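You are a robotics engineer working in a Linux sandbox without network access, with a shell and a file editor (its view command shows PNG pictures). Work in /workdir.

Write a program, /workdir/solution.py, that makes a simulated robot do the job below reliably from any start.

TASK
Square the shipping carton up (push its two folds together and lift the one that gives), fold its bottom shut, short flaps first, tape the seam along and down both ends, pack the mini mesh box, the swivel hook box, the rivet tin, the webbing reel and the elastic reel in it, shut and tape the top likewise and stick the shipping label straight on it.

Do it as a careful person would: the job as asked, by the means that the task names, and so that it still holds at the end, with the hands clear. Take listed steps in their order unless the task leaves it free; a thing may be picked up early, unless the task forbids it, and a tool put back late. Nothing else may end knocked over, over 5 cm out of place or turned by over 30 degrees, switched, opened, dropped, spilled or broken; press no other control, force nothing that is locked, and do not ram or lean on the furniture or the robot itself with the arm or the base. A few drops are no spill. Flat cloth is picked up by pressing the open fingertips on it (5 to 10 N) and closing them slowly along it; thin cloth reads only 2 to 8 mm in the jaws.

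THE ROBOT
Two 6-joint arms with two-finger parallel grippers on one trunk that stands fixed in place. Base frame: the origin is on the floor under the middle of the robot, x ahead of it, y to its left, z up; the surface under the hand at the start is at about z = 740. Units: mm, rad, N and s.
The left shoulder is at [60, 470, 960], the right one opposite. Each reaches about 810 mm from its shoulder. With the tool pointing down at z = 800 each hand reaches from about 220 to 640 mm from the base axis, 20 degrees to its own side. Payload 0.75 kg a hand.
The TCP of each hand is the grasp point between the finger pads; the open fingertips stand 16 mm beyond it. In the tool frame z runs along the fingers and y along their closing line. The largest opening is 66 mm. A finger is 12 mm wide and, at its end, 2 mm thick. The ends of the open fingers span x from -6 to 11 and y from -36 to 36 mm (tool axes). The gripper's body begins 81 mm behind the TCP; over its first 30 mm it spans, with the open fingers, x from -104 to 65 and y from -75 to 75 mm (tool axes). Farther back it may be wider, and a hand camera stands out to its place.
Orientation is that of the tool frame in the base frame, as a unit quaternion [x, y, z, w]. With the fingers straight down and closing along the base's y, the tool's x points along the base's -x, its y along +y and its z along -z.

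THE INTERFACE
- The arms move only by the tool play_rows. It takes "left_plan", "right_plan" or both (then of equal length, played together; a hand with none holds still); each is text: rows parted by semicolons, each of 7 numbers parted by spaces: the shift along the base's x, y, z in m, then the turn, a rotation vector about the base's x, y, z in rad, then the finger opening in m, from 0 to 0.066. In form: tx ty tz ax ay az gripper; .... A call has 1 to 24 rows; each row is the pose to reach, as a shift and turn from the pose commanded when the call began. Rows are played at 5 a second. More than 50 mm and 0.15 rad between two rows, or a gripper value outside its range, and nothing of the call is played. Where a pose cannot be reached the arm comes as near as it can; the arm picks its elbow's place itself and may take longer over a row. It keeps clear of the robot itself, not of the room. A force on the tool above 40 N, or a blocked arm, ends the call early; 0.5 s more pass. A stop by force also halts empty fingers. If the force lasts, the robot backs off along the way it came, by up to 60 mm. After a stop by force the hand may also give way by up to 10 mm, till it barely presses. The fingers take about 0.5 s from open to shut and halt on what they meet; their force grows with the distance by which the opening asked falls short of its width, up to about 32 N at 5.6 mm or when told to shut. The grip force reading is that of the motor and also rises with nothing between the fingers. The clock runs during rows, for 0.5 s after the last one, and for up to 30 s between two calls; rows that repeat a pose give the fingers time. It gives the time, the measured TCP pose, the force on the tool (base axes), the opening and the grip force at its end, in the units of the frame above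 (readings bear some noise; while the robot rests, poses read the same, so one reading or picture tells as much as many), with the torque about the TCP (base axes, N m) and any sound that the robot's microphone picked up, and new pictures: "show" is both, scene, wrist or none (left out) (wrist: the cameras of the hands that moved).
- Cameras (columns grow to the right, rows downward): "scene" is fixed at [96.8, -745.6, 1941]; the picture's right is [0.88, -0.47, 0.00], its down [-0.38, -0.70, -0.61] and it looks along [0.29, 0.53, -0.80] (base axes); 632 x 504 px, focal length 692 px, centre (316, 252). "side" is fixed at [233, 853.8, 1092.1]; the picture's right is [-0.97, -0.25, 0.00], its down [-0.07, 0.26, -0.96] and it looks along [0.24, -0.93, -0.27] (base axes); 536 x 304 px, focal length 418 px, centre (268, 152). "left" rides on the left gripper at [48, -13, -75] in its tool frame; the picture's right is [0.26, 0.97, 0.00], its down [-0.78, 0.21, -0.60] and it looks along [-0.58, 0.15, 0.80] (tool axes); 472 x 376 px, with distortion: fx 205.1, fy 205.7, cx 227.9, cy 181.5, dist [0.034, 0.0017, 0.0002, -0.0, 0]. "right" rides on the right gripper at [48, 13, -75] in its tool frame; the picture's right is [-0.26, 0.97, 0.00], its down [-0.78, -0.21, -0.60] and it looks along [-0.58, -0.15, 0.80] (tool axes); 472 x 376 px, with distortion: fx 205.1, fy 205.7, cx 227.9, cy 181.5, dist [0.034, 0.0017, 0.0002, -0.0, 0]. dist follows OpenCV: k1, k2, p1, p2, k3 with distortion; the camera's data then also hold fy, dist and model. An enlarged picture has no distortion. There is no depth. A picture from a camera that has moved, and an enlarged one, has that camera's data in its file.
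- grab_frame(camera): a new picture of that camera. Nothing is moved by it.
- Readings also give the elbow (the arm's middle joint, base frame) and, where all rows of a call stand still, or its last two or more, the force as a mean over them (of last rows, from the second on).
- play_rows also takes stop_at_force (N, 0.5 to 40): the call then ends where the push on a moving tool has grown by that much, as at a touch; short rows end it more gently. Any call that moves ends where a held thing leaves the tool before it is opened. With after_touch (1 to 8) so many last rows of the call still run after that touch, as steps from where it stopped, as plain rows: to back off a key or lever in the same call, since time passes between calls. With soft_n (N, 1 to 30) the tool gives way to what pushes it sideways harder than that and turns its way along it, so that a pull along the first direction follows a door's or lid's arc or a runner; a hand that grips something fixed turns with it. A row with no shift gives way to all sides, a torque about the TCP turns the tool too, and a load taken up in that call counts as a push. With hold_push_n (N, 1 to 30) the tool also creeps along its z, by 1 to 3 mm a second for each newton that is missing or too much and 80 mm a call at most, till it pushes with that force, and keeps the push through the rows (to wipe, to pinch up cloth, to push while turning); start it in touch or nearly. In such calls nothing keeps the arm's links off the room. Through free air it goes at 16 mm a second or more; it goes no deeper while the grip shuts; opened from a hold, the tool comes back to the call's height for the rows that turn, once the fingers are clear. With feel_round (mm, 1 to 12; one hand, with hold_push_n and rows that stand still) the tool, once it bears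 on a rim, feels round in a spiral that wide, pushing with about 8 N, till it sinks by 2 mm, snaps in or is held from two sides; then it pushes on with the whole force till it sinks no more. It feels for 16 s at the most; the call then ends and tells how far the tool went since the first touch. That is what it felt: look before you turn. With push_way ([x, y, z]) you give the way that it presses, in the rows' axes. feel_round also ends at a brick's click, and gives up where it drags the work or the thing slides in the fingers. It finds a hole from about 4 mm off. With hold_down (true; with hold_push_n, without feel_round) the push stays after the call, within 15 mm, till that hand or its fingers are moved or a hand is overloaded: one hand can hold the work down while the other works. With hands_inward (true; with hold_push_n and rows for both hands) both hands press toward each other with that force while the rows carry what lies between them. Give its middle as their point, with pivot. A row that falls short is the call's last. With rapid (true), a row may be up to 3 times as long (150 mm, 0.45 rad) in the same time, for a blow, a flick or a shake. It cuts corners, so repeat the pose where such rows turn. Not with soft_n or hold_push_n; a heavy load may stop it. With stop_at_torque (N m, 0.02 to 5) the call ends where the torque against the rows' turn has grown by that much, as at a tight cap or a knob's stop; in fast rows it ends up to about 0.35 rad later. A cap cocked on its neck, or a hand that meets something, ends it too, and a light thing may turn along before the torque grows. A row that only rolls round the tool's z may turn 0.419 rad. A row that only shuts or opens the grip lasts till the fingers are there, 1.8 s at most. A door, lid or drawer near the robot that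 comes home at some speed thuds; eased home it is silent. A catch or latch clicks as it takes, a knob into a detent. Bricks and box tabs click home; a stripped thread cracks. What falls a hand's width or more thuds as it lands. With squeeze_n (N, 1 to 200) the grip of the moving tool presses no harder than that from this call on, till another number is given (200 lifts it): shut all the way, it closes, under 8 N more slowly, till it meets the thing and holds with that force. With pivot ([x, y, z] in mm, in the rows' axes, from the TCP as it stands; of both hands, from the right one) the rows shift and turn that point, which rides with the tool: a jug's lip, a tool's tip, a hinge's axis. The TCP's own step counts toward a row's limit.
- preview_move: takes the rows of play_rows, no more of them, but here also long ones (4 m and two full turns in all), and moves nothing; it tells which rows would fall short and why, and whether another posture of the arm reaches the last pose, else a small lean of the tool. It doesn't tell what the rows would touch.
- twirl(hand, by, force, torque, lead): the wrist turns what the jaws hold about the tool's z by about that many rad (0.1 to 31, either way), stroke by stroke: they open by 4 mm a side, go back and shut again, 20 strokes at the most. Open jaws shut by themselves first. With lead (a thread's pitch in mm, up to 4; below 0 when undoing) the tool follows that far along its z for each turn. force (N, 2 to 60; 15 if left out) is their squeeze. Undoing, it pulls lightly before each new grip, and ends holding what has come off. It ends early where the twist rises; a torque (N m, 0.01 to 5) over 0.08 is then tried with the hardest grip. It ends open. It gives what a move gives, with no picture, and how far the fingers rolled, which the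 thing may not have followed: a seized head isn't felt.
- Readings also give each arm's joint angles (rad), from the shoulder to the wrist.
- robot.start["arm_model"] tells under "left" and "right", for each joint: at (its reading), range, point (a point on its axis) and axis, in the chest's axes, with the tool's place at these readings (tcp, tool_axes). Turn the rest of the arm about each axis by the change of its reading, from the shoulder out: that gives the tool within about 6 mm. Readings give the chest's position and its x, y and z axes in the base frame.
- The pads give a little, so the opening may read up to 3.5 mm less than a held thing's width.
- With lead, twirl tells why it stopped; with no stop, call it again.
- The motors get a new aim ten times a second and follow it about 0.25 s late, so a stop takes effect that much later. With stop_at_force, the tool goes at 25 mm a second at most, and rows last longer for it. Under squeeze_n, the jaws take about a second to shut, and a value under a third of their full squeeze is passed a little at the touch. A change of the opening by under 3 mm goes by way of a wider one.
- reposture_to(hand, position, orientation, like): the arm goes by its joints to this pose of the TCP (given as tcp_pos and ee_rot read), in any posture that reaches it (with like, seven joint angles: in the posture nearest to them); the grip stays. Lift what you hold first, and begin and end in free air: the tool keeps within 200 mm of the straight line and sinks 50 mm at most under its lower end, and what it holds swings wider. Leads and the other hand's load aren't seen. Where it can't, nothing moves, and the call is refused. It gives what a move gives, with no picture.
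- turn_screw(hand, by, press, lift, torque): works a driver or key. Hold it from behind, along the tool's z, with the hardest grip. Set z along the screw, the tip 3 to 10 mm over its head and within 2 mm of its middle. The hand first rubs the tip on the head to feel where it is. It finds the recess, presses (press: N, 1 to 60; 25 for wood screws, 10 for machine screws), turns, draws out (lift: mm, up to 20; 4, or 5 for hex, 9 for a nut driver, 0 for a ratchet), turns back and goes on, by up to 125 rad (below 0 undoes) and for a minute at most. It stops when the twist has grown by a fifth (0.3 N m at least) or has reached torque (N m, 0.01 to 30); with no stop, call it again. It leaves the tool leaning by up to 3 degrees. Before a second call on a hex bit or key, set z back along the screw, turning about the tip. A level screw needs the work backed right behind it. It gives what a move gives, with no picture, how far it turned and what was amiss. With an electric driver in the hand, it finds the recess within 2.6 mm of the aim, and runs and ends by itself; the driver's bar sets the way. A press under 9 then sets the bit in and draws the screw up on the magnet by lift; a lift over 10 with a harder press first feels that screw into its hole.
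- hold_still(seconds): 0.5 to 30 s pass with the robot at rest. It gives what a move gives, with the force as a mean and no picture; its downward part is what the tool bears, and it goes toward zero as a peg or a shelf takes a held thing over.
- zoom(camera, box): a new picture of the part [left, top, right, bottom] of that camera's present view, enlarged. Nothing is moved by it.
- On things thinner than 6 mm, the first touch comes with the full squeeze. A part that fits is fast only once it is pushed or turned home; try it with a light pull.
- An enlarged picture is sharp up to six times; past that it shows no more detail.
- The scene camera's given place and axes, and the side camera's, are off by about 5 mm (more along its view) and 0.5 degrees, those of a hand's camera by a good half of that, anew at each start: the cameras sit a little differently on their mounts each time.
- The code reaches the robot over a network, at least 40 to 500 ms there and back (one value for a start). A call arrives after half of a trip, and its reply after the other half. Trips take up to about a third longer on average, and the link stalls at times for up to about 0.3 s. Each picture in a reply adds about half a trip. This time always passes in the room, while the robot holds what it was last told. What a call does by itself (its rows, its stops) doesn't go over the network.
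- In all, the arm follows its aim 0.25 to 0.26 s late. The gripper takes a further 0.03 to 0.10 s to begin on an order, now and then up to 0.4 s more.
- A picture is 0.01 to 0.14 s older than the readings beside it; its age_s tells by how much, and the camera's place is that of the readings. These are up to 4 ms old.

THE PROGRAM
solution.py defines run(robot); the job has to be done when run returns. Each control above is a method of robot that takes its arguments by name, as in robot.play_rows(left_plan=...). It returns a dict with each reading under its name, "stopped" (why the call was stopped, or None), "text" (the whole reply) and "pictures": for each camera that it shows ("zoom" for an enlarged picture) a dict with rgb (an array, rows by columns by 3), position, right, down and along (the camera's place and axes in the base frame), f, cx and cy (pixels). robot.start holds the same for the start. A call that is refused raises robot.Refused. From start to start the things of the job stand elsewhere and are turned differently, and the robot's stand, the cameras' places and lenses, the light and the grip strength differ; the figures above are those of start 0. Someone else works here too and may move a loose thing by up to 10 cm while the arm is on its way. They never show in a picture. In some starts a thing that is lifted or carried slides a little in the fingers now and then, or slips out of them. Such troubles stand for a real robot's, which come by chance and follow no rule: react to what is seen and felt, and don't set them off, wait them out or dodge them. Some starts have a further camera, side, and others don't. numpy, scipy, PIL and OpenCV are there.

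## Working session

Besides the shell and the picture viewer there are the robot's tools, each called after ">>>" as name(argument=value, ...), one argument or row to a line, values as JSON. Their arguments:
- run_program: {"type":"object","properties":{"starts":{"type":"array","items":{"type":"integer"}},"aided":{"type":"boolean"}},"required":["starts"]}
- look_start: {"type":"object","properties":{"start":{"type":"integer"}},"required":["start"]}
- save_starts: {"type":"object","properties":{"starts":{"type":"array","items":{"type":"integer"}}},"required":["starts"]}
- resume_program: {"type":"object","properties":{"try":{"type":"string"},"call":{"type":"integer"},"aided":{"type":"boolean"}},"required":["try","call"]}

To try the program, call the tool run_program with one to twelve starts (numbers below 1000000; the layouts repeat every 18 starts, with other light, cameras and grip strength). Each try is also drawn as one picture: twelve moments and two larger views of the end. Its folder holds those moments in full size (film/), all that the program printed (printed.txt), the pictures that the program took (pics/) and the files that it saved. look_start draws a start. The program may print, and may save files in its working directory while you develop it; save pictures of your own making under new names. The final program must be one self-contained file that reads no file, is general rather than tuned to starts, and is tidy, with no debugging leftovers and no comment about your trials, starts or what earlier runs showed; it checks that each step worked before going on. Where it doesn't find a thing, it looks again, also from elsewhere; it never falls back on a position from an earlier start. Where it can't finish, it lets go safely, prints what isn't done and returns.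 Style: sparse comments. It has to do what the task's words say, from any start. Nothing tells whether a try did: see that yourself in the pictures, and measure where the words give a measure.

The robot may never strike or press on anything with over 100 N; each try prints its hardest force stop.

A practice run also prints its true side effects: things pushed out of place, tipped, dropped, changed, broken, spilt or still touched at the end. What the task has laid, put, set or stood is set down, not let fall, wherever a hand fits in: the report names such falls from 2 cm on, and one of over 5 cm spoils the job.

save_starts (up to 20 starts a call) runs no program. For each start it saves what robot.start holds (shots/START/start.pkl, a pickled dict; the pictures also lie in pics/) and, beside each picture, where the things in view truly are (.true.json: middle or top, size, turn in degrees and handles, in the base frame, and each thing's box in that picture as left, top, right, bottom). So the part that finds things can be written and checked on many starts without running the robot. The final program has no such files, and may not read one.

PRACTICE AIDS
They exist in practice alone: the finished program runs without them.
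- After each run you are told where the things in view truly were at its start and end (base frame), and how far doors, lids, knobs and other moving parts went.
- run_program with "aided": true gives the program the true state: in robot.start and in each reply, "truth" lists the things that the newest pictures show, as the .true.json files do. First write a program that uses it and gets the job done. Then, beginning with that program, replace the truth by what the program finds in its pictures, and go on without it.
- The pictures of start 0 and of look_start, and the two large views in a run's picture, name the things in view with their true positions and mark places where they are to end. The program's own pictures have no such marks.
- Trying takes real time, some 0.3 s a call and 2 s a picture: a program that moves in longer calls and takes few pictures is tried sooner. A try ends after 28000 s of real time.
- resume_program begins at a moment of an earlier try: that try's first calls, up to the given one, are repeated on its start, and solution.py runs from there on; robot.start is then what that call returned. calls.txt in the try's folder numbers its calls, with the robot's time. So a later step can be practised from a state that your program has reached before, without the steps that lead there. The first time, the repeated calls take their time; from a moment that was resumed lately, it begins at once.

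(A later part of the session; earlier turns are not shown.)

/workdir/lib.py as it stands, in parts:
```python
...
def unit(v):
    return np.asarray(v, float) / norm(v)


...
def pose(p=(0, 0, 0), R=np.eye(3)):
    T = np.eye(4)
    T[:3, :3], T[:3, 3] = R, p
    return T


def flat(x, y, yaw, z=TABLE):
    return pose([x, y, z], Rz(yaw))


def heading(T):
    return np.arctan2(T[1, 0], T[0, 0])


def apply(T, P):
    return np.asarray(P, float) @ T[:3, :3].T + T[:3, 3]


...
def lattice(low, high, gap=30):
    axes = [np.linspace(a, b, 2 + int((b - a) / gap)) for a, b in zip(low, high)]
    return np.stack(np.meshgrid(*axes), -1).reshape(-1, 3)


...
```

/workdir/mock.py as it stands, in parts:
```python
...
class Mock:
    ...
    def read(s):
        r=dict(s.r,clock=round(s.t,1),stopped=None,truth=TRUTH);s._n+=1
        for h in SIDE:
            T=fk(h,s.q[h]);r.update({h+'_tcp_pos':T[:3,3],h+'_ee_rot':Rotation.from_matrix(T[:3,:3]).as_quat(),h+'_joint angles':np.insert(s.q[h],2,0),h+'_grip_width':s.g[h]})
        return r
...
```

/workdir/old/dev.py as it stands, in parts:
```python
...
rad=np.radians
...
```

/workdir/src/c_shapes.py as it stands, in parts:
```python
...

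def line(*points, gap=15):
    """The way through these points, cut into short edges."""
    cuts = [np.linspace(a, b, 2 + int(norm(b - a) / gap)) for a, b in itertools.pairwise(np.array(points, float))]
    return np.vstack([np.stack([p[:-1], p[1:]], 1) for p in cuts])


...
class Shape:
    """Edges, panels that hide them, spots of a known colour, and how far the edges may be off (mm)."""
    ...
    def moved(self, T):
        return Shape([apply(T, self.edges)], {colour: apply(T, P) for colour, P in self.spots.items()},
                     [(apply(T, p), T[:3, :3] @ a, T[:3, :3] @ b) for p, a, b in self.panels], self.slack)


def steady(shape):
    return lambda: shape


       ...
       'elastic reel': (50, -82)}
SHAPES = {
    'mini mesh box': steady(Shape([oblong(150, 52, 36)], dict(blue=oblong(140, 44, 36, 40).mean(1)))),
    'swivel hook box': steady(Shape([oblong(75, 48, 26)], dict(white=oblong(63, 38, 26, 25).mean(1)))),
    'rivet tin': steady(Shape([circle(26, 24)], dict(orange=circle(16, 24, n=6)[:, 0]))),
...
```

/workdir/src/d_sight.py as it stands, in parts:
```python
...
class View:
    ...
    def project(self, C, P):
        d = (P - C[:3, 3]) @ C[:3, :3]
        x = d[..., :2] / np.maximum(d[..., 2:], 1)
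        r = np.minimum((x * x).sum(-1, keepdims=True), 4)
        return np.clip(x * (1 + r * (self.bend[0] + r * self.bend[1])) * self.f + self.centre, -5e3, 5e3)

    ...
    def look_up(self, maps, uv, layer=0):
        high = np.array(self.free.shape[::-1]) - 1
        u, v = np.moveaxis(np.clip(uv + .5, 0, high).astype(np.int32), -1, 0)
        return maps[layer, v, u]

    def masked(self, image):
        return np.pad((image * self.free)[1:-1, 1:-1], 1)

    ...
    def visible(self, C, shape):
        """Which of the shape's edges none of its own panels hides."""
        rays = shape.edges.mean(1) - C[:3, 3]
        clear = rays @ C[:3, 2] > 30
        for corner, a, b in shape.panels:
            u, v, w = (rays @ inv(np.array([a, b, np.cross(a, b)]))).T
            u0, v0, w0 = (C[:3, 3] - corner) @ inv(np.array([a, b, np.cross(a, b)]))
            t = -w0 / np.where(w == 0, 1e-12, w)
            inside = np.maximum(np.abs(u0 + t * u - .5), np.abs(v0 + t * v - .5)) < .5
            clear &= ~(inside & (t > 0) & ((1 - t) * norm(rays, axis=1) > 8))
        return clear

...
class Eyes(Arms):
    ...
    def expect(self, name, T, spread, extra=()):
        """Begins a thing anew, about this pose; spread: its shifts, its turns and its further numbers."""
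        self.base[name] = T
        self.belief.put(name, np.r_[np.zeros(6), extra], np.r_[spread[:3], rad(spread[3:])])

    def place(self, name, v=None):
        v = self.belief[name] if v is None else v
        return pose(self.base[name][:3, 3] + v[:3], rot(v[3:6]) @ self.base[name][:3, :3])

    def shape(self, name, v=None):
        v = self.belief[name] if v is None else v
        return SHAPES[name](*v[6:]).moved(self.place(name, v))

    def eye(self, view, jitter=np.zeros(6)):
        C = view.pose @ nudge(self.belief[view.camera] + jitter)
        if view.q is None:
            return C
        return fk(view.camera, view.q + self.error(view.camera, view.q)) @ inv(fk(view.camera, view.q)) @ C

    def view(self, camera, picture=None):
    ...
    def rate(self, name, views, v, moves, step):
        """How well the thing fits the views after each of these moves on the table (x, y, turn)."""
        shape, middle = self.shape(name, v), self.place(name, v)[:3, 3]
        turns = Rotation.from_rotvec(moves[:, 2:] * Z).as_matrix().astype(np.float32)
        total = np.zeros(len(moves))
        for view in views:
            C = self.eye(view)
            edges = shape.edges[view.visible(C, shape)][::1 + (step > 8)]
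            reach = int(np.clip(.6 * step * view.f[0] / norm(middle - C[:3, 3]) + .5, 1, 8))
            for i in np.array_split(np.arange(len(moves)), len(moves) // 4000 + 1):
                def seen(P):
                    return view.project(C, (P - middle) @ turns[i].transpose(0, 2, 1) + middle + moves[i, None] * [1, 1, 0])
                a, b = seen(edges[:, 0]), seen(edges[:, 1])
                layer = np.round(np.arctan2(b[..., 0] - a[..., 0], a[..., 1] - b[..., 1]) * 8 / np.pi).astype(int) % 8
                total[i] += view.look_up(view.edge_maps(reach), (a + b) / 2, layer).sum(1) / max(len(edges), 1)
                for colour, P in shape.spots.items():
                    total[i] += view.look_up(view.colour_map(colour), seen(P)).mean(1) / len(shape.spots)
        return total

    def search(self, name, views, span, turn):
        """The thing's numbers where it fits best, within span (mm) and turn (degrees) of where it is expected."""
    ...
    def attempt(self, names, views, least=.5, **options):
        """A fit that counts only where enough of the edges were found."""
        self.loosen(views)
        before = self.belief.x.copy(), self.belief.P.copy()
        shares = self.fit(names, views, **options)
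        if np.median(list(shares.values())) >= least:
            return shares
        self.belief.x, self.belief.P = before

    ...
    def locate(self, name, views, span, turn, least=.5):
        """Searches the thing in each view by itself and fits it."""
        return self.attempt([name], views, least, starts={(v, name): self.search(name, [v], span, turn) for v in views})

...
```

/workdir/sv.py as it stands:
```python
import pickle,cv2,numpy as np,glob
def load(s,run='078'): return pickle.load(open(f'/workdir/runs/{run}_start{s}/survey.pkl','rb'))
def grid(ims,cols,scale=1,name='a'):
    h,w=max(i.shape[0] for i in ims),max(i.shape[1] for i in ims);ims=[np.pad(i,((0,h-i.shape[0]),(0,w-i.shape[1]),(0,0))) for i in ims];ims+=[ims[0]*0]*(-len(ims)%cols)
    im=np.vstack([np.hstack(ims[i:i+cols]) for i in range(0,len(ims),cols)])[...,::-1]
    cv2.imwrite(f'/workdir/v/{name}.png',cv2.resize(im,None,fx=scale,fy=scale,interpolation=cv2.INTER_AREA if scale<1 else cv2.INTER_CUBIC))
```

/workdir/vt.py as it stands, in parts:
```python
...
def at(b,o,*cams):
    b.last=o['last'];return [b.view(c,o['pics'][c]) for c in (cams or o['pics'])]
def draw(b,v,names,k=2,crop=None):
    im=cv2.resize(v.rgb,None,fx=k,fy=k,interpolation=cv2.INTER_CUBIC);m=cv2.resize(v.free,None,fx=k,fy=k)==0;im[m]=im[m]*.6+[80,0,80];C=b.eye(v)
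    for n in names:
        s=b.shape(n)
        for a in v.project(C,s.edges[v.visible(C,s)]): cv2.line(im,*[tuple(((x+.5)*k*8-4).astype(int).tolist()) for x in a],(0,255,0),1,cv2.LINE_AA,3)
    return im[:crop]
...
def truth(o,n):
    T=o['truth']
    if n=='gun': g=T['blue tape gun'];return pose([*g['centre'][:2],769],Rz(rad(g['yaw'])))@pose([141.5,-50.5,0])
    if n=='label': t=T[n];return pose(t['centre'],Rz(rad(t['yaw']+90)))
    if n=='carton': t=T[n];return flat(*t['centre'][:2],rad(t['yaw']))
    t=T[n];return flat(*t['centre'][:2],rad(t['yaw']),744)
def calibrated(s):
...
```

View /workdir/v/a.png

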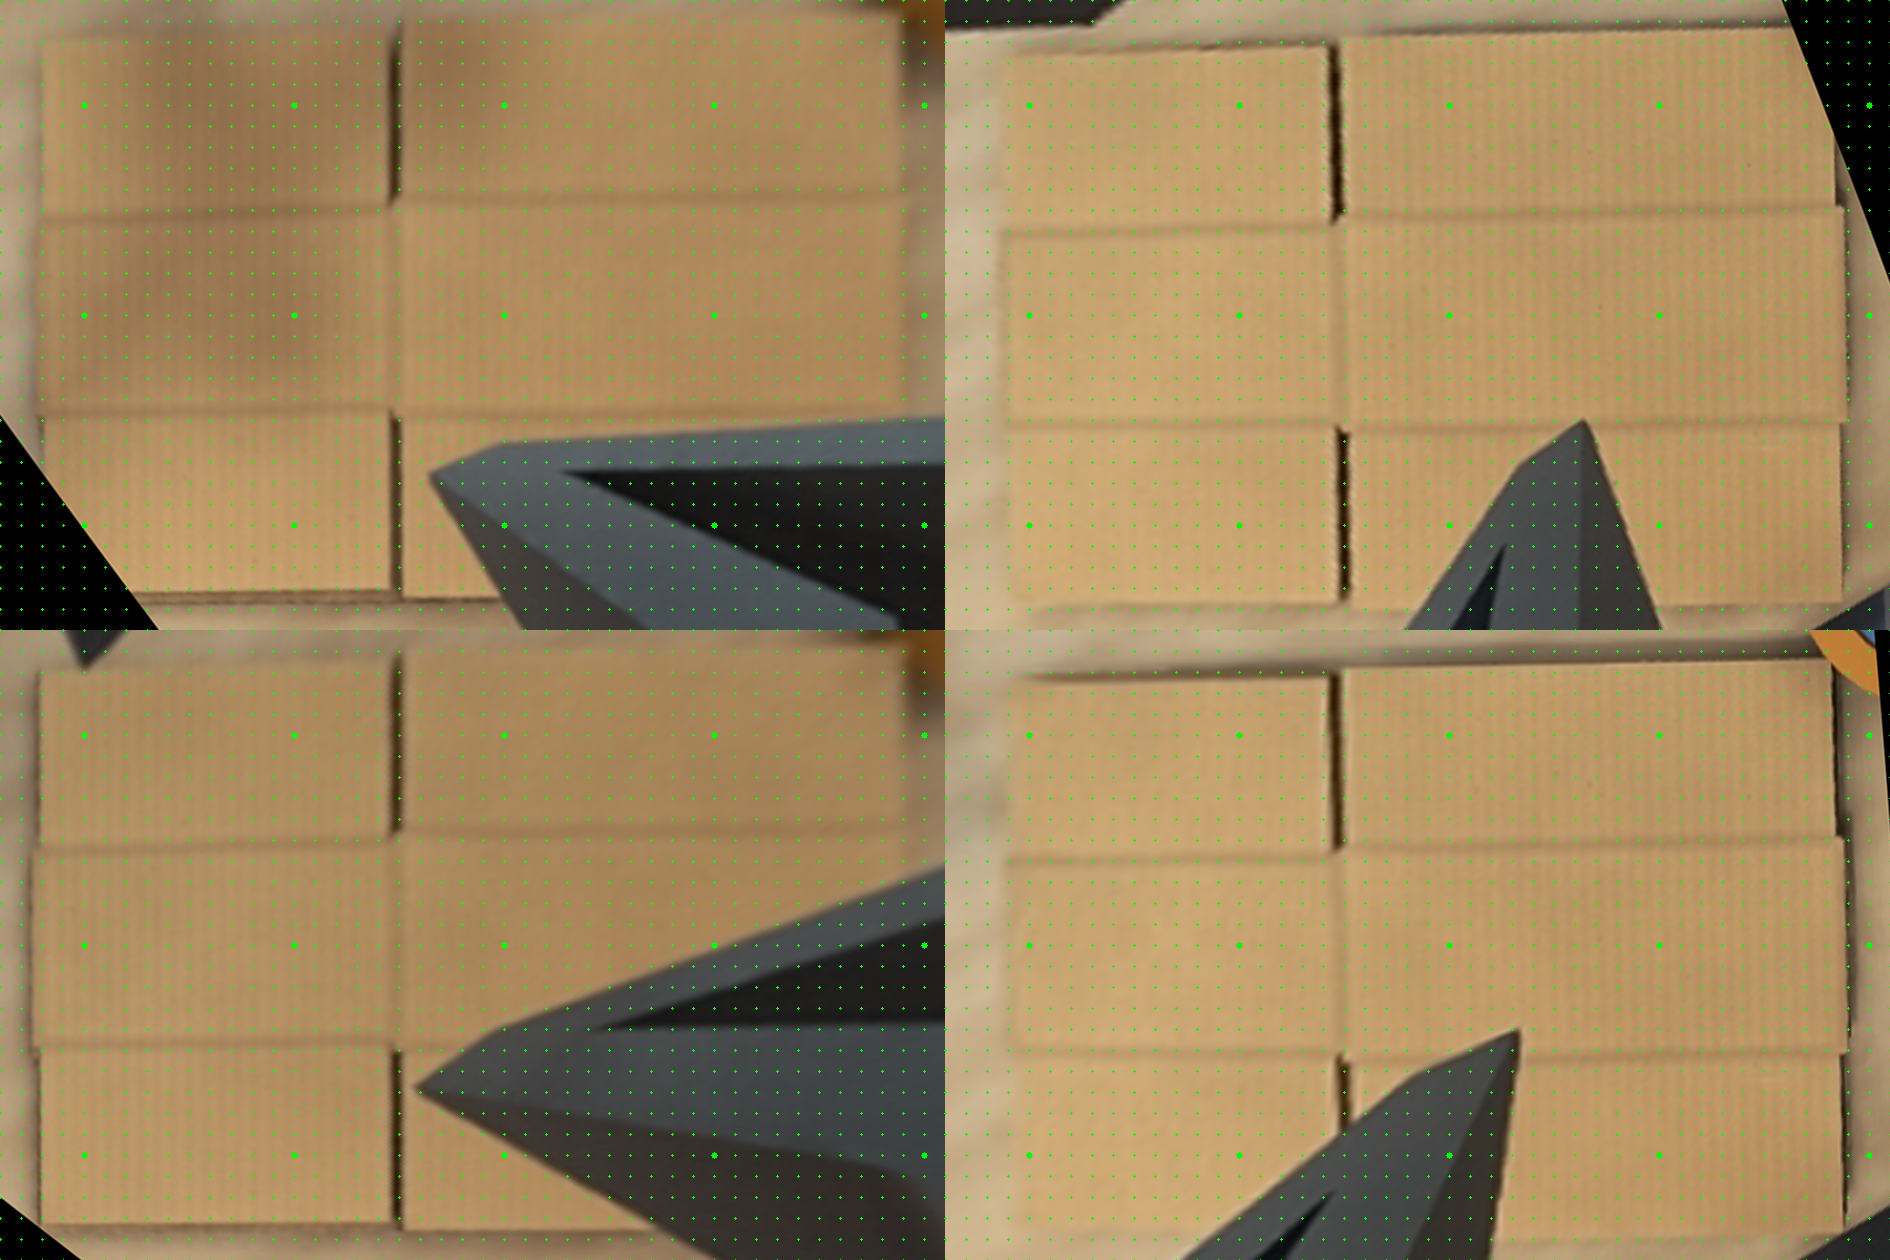

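```bash
cd /workdir; python3 - <<'E'
s=open('src/c_shapes.py').read()
s=s.replace('''KIT = {''','''def carton(shear, left, near, right, far, below):
    """The carton on end, from the middle between its upper short creases. The flaps' angles count inward."""
    side = np.array([np.sin(shear), np.cos(shear), 0])
    corners = [a * 120 * X + b * 85 * side for a, b in ((-1, 1), (-1, -1), (1, -1), (1, 1), (-1, 1))]
    edges, slack, panels = [], [], []
    for i, upper in enumerate((left, near, right, far)):
        along = unit(corners[i + 1] - corners[i])
        out, half = np.cross(along, Z), 46 + 4 * (i % 2)
        a, b = corners[i] + 2 * out - 46 * Z, corners[i + 1] + 2 * out - 46 * Z
        panels.append((a - half * Z, b - a, 2 * half * Z))
        edges.append(cut(a + out - 3 * along - 44 * Z, a + out - 3 * along + 44 * Z, 4))
        slack.append(2)
        for s, angle in ((1, upper), (-1, below)):
            p, q = a + s * half * Z + 2 * along, b + s * half * Z - 2 * along
            flap = 85 * (s * np.cos(angle) * Z - np.sin(angle) * out)
            panels.append((p, q - p, flap))
            edges += [cut(p + flap, q + flap, 8), cut(p, p + flap, 3), cut(q, q + flap, 3), cut(p, q, 8)]
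            slack += [2, 2, 2, 2 if abs(angle) > .4 else FAINT]
    return Shape(edges, panels=panels, slack=slack)


def tube(angle):
    """The carton lying on a long wall, from that wall's middle."""
    return carton(np.pi / 2 - angle, 0, 0, 0, 0, 0).moved(
        pose([85 * np.cos(angle), -46, 4 + 85 * np.sin(angle)], rot(X * np.pi / 2)))


def flat_carton():
    edges = [line([-121, -128, 7], [-121, 128, 7], gap=25), line([291, -130, 12], [291, 130, 12], gap=25)]
    for s in (1, -1):
        edges += [line([-115, s * 132, 8], [42, s * 132, 14], gap=25), line([55, s * 136, 14], [285, s * 136, 14], gap=25)]
        edges += [line([u, s * 52, 14], [u, s * 128, 14], gap=20) for u in (46, 50.5)]
    return Shape(edges, dict(card=lattice([-105, -120, 12], [275, 120, 12], 100)[::2]), slack=1.5)


KIT = {''')
s=s.replace('''def line(*points, gap=15):
    """The way through these points, cut into short edges."""
    cuts = [np.linspace(a, b, 2 + int(norm(b - a) / gap)) for a, b in itertools.pairwise(np.array(points, float))]
    return np.vstack([np.stack([p[:-1], p[1:]], 1) for p in cuts])
''','''def cut(a, b, n):
    p = a + np.arange(n + 1)[:, None] / n * (b - a)
    return np.stack([p[:-1], p[1:]], 1)


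def line(*points, gap=15):
    """The way through these points, cut into short edges."""
    return np.vstack([cut(a, b, 1 + int(norm(b - a) / gap)) for a, b in itertools.pairwise(np.array(points, float))])
''')
s=s.replace("\n\n\ndef cut","\nFAINT = 99\n\n\ndef cut")
s=s.replace("SHAPES = {\n","SHAPES = {\n    'flat carton': steady(flat_carton()), 'tube': tube, 'carton': carton,\n")
open('src/c_shapes.py','w').write(s)
s=open('src/d_sight.py').read()
s=s.replace("clear = rays @ C[:3, 2] > 30","clear = (rays @ C[:3, 2] > 30) & (shape.slack < FAINT)")
s=s.replace("edges = shape.edges[view.visible(C, shape)][::1 + (step > 8)]","edges, count = shape.edges[view.visible(C, shape)][::1 + (step > 8)], len(shape.edges) / (1 + (step > 8))")
s=s.replace(".sum(1) / max(len(edges), 1)",".sum(1) / count")
s=s.replace('''        if np.median(list(shares.values())) >= least:
            return shares
''','''        change = self.belief.x - before[0]
        if np.median(list(shares.values())) >= least and change @ np.linalg.solve(before[1], change) < 70:
            return shares
''')
open('src/d_sight.py','w').write(s)
E
cat > t.py <<'E'
from vt import *
ims=[];St={}
for s in (0,3,5,9,10,12,16,17):
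    D,b,ok=calibrated(s);o='';n='flat carton'
    v,=at(b,D[8]);b.expect(n,flat(410,40,rad(-95)),[0]*6);b.expect(n,b.place(n,b.search(n,[v],170,40)),[30,30,0,0,0,10])
    for k,c in ((8,'left'),(9,'right'),(10,'left'),(10,'right'),(0,'scene'),(0,'side')):
        if c not in D[k]['pics']: continue
        v,=at(b,D[k],c);q=b.locate(n,[v],30,5,.3);o+=' %.2f'%(q or {n:0})[n]
        if (q or {n:0})[n]<.6: ims.append(draw(b,v,[n],1))
    print(s,o,*[(b.place(n)-truth(D[7],n.split()[-1] if 'flat' in n else n))[:2,3] for n in('rivet tin','gun','label',n)],'%.1f'%deg(heading(b.place(n))-heading(truth(D[7],'carton'))),deg(np.sqrt(np.diag(b.belief.P))[b.belief.at['right joints'][:6]]).round(2).tolist()*(s==0))
    for o in D:
      for v in at(b,o):
        C=b.eye(v)
        for n in ('gun','label','tray','flat carton',*KIT):
            sh=b.shape(n);sp=dict(sh.spots)
            if n=='flat carton': sp={**sp,'table':apply(b.place(n),[[0,160,0],[100,160,0],[200,160,0]])}
            for c,P in sp.items():
                uv=v.project(C,P);u=v.look_up(v.masked(1)[None],uv)>0
                if u.mean()>.7 and norm(P[0]-C[:3,3])<(550 if v.q is not None else 2000): St.setdefault((c,n.split()[0],v.q is not None),[]).append(np.median(v.look_up(v.tones[None],uv)[u],0))
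for k,v in sorted(St.items()): print(k,len(v),np.percentile(v,[2,50,98],axis=0).T.round(2).tolist())
if ims: grid(ims[:6],3)
E
python3 t.py
```

```text
0  0.97 0.97 0.94 0.84 0.62 0.96 [ 2.1 -3. ] [ 0.1 -1.8] [-4.1 -2.8] [-2.2 -4. ] 0.1 [0.27, 0.38, 0.5, 0.13, 0.32, 0.38]
3  0.90 0.91 0.96 0.95 0.88 0.97 [-0.2  3.1] [4.1 4. ] [2.5 3.6] [1. 1.] 0.7 []
5  0.95 0.93 0.95 0.86 0.65 0.96 [ 1.8 -2. ] [4.6 7.1] [0.7 5.9] [ 0.6 -1.2] -0.2 []
9  0.88 0.95 0.93 0.78 0.97 0.97 [ 0.3 -0. ] [3.5 4.5] [1.2 2.2] [ 0.2 -0.7] 0.1 []
10  0.77 0.97 0.94 0.96 0.88 0.90 [-3.8  1.4] [0.4 3.8] [-1.2  4.2] [-3.5  1. ] -0.1 []
12  0.90 0.97 0.97 0.86 0.97 0.85 [ 0.1 -6.1] [-4.2 -6. ] [-6.3 -6. ] [-1.2 -4.2] -0.3 []
16  0.94 0.95 0.96 0.68 0.94 0.97 [2.3 0.4] [6.8 1.4] [3.7 2. ] [ 2.6 -1.1] 0.2 []
17  0.97 0.97 0.95 0.87 0.94 0.82 [1.1 0.3] [-0.1 -0.7] [-1.1  0.5] [-0.6 -2. ] -0.2 []
('blue', 'gun', False) 18 [[-0.55, -0.35, -0.14], [-0.3, -0.15, 0.07], [-0.42, -0.28, 0.02]]
('blue', 'gun', True) 24 [[-0.41, -0.35, -0.17], [-0.35, -0.32, -0.21], [-0.49, -0.4, -0.3]]
('blue', 'mini', False) 26 [[-0.62, -0.05, 0.17], [-0.24, -0.11, -0.04], [-0.59, -0.18, -0.05]]
('blue', 'mini', True) 19 [[-0.62, -0.26, 0.02], [-0.25, -0.16, -0.12], [-0.63, -0.3, -0.18]]
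('card', 'flat', False) 20 [[-0.22, -0.14, -0.03], [0.19, 0.24, 0.29], [0.23, 0.28, 0.3]]
('card', 'flat', True) 27 [[-0.07, -0.03, 0.02], [0.19, 0.24, 0.26], [0.23, 0.28, 0.3]]
('dark', 'gun', False) 26 [[-1.49, -1.11, -0.87], [-0.07, 0.08, 0.25], [-0.07, 0.05, 0.31]]
('dark', 'gun', True) 28 [[-1.01, -0.83, -0.73], [-0.07, -0.04, -0.01], [-0.08, -0.03, 0.01]]
('grey', 'tray', False) 24 [[-0.48, -0.22, -0.11], [-0.06, -0.01, 0.01], [-0.1, -0.03, 0.01]]
('grey', 'tray', True) 26 [[-0.34, -0.2, -0.08], [-0.05, -0.03, 0.0], [-0.08, -0.02, 0.0]]
('orange', 'gun', False) 20 [[-0.27, -0.17, 0.11], [0.17, 0.34, 0.5], [0.02, 0.29, 0.45]]
('orange', 'gun', True) 31 [[-0.2, -0.11, 0.02], [0.3, 0.42, 0.48], [0.23, 0.43, 0.5]]
('orange', 'rivet', False) 27 [[-0.17, -0.03, 0.17], [0.15, 0.31, 0.51], [0.02, 0.12, 0.22]]
('orange', 'rivet', True) 29 [[-0.23, -0.09, 0.02], [0.33, 0.47, 0.56], [0.09, 0.19, 0.24]]
('table', 'flat', False) 21 [[-0.22, -0.03, 0.05], [0.09, 0.13, 0.23], [0.1, 0.17, 0.28]]
('table', 'flat', True) 11 [[-0.09, 0.02, 0.1], [0.11, 0.13, 0.16], [0.13, 0.2, 0.21]]
('white', 'elastic', False) 28 [[0.25, 0.42, 0.54], [-0.03, 0.02, 0.05], [-0.02, 0.02, 0.07]]
('white', 'elastic', True) 28 [[0.27, 0.39, 0.57], [-0.01, 0.0, 0.03], [-0.01, 0.01, 0.06]]
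('white', 'label', False) 26 [[0.19, 0.34, 0.48], [-0.02, 0.0, 0.04], [-0.03, 0.02, 0.06]]
('white', 'label', True) 20 [[0.27, 0.4, 0.53], [-0.03, -0.0, 0.02], [-0.01, 0.0, 0.03]]
('white', 'swivel', False) 25 [[0.24, 0.4, 0.49], [-0.03, 0.02, 0.04], [-0.02, 0.04, 0.09]]
('white', 'swivel', True) 31 [[0.22, 0.38, 0.49], [-0.01, 0.0, 0.04], [-0.0, 0.04, 0.11]]
('white', 'webbing', False) 26 [[0.27, 0.39, 0.52], [-0.03, 0.02, 0.06], [-0.02, 0.02, 0.07]]
('white', 'webbing', True) 25 [[0.27, 0.39, 0.5], [-0.01, 0.0, 0.03], [-0.01, 0.01, 0.06]]
```

```bash
cd /workdir; ls; wc -l src/*.py *.py; cat build.py
```

```text
__pycache__
build.py
cal.py
cal2.py
cm.sh
dev.py
dv.py
fl.py
hand.py
last.sh
lay.py
lb.py
lib.py
mock.py
mont.py
old
pics
pk.py
plan.py
pr.sh
pr2.sh
resume.pkl
runs
shots
solution.py
sq.py
src
start0
state
sv.py
t.py
tp.py
v
vt.py
   195 src/a_geom.py
   248 src/b_motion.py
   111 src/c_shapes.py
   299 src/d_sight.py
     4 build.py
    73 cal.py
    25 cal2.py
    56 dev.py
    22 dv.py
    49 fl.py
    11 hand.py
     6 lay.py
    26 lb.py
   853 lib.py
    59 mock.py
    18 mont.py
   122 pk.py
    19 plan.py
    22 solution.py
    89 sq.py
     6 sv.py
    21 t.py
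    52 tp.py
    47 vt.py
  2433 total
import glob,sys
src=''.join(open(f).read() for f in sorted(glob.glob('/workdir/src/*.py')))
open('/workdir/lib.py','w').write(src)
if len(sys.argv)>1: open('/workdir/solution.py','w').write(src)
```

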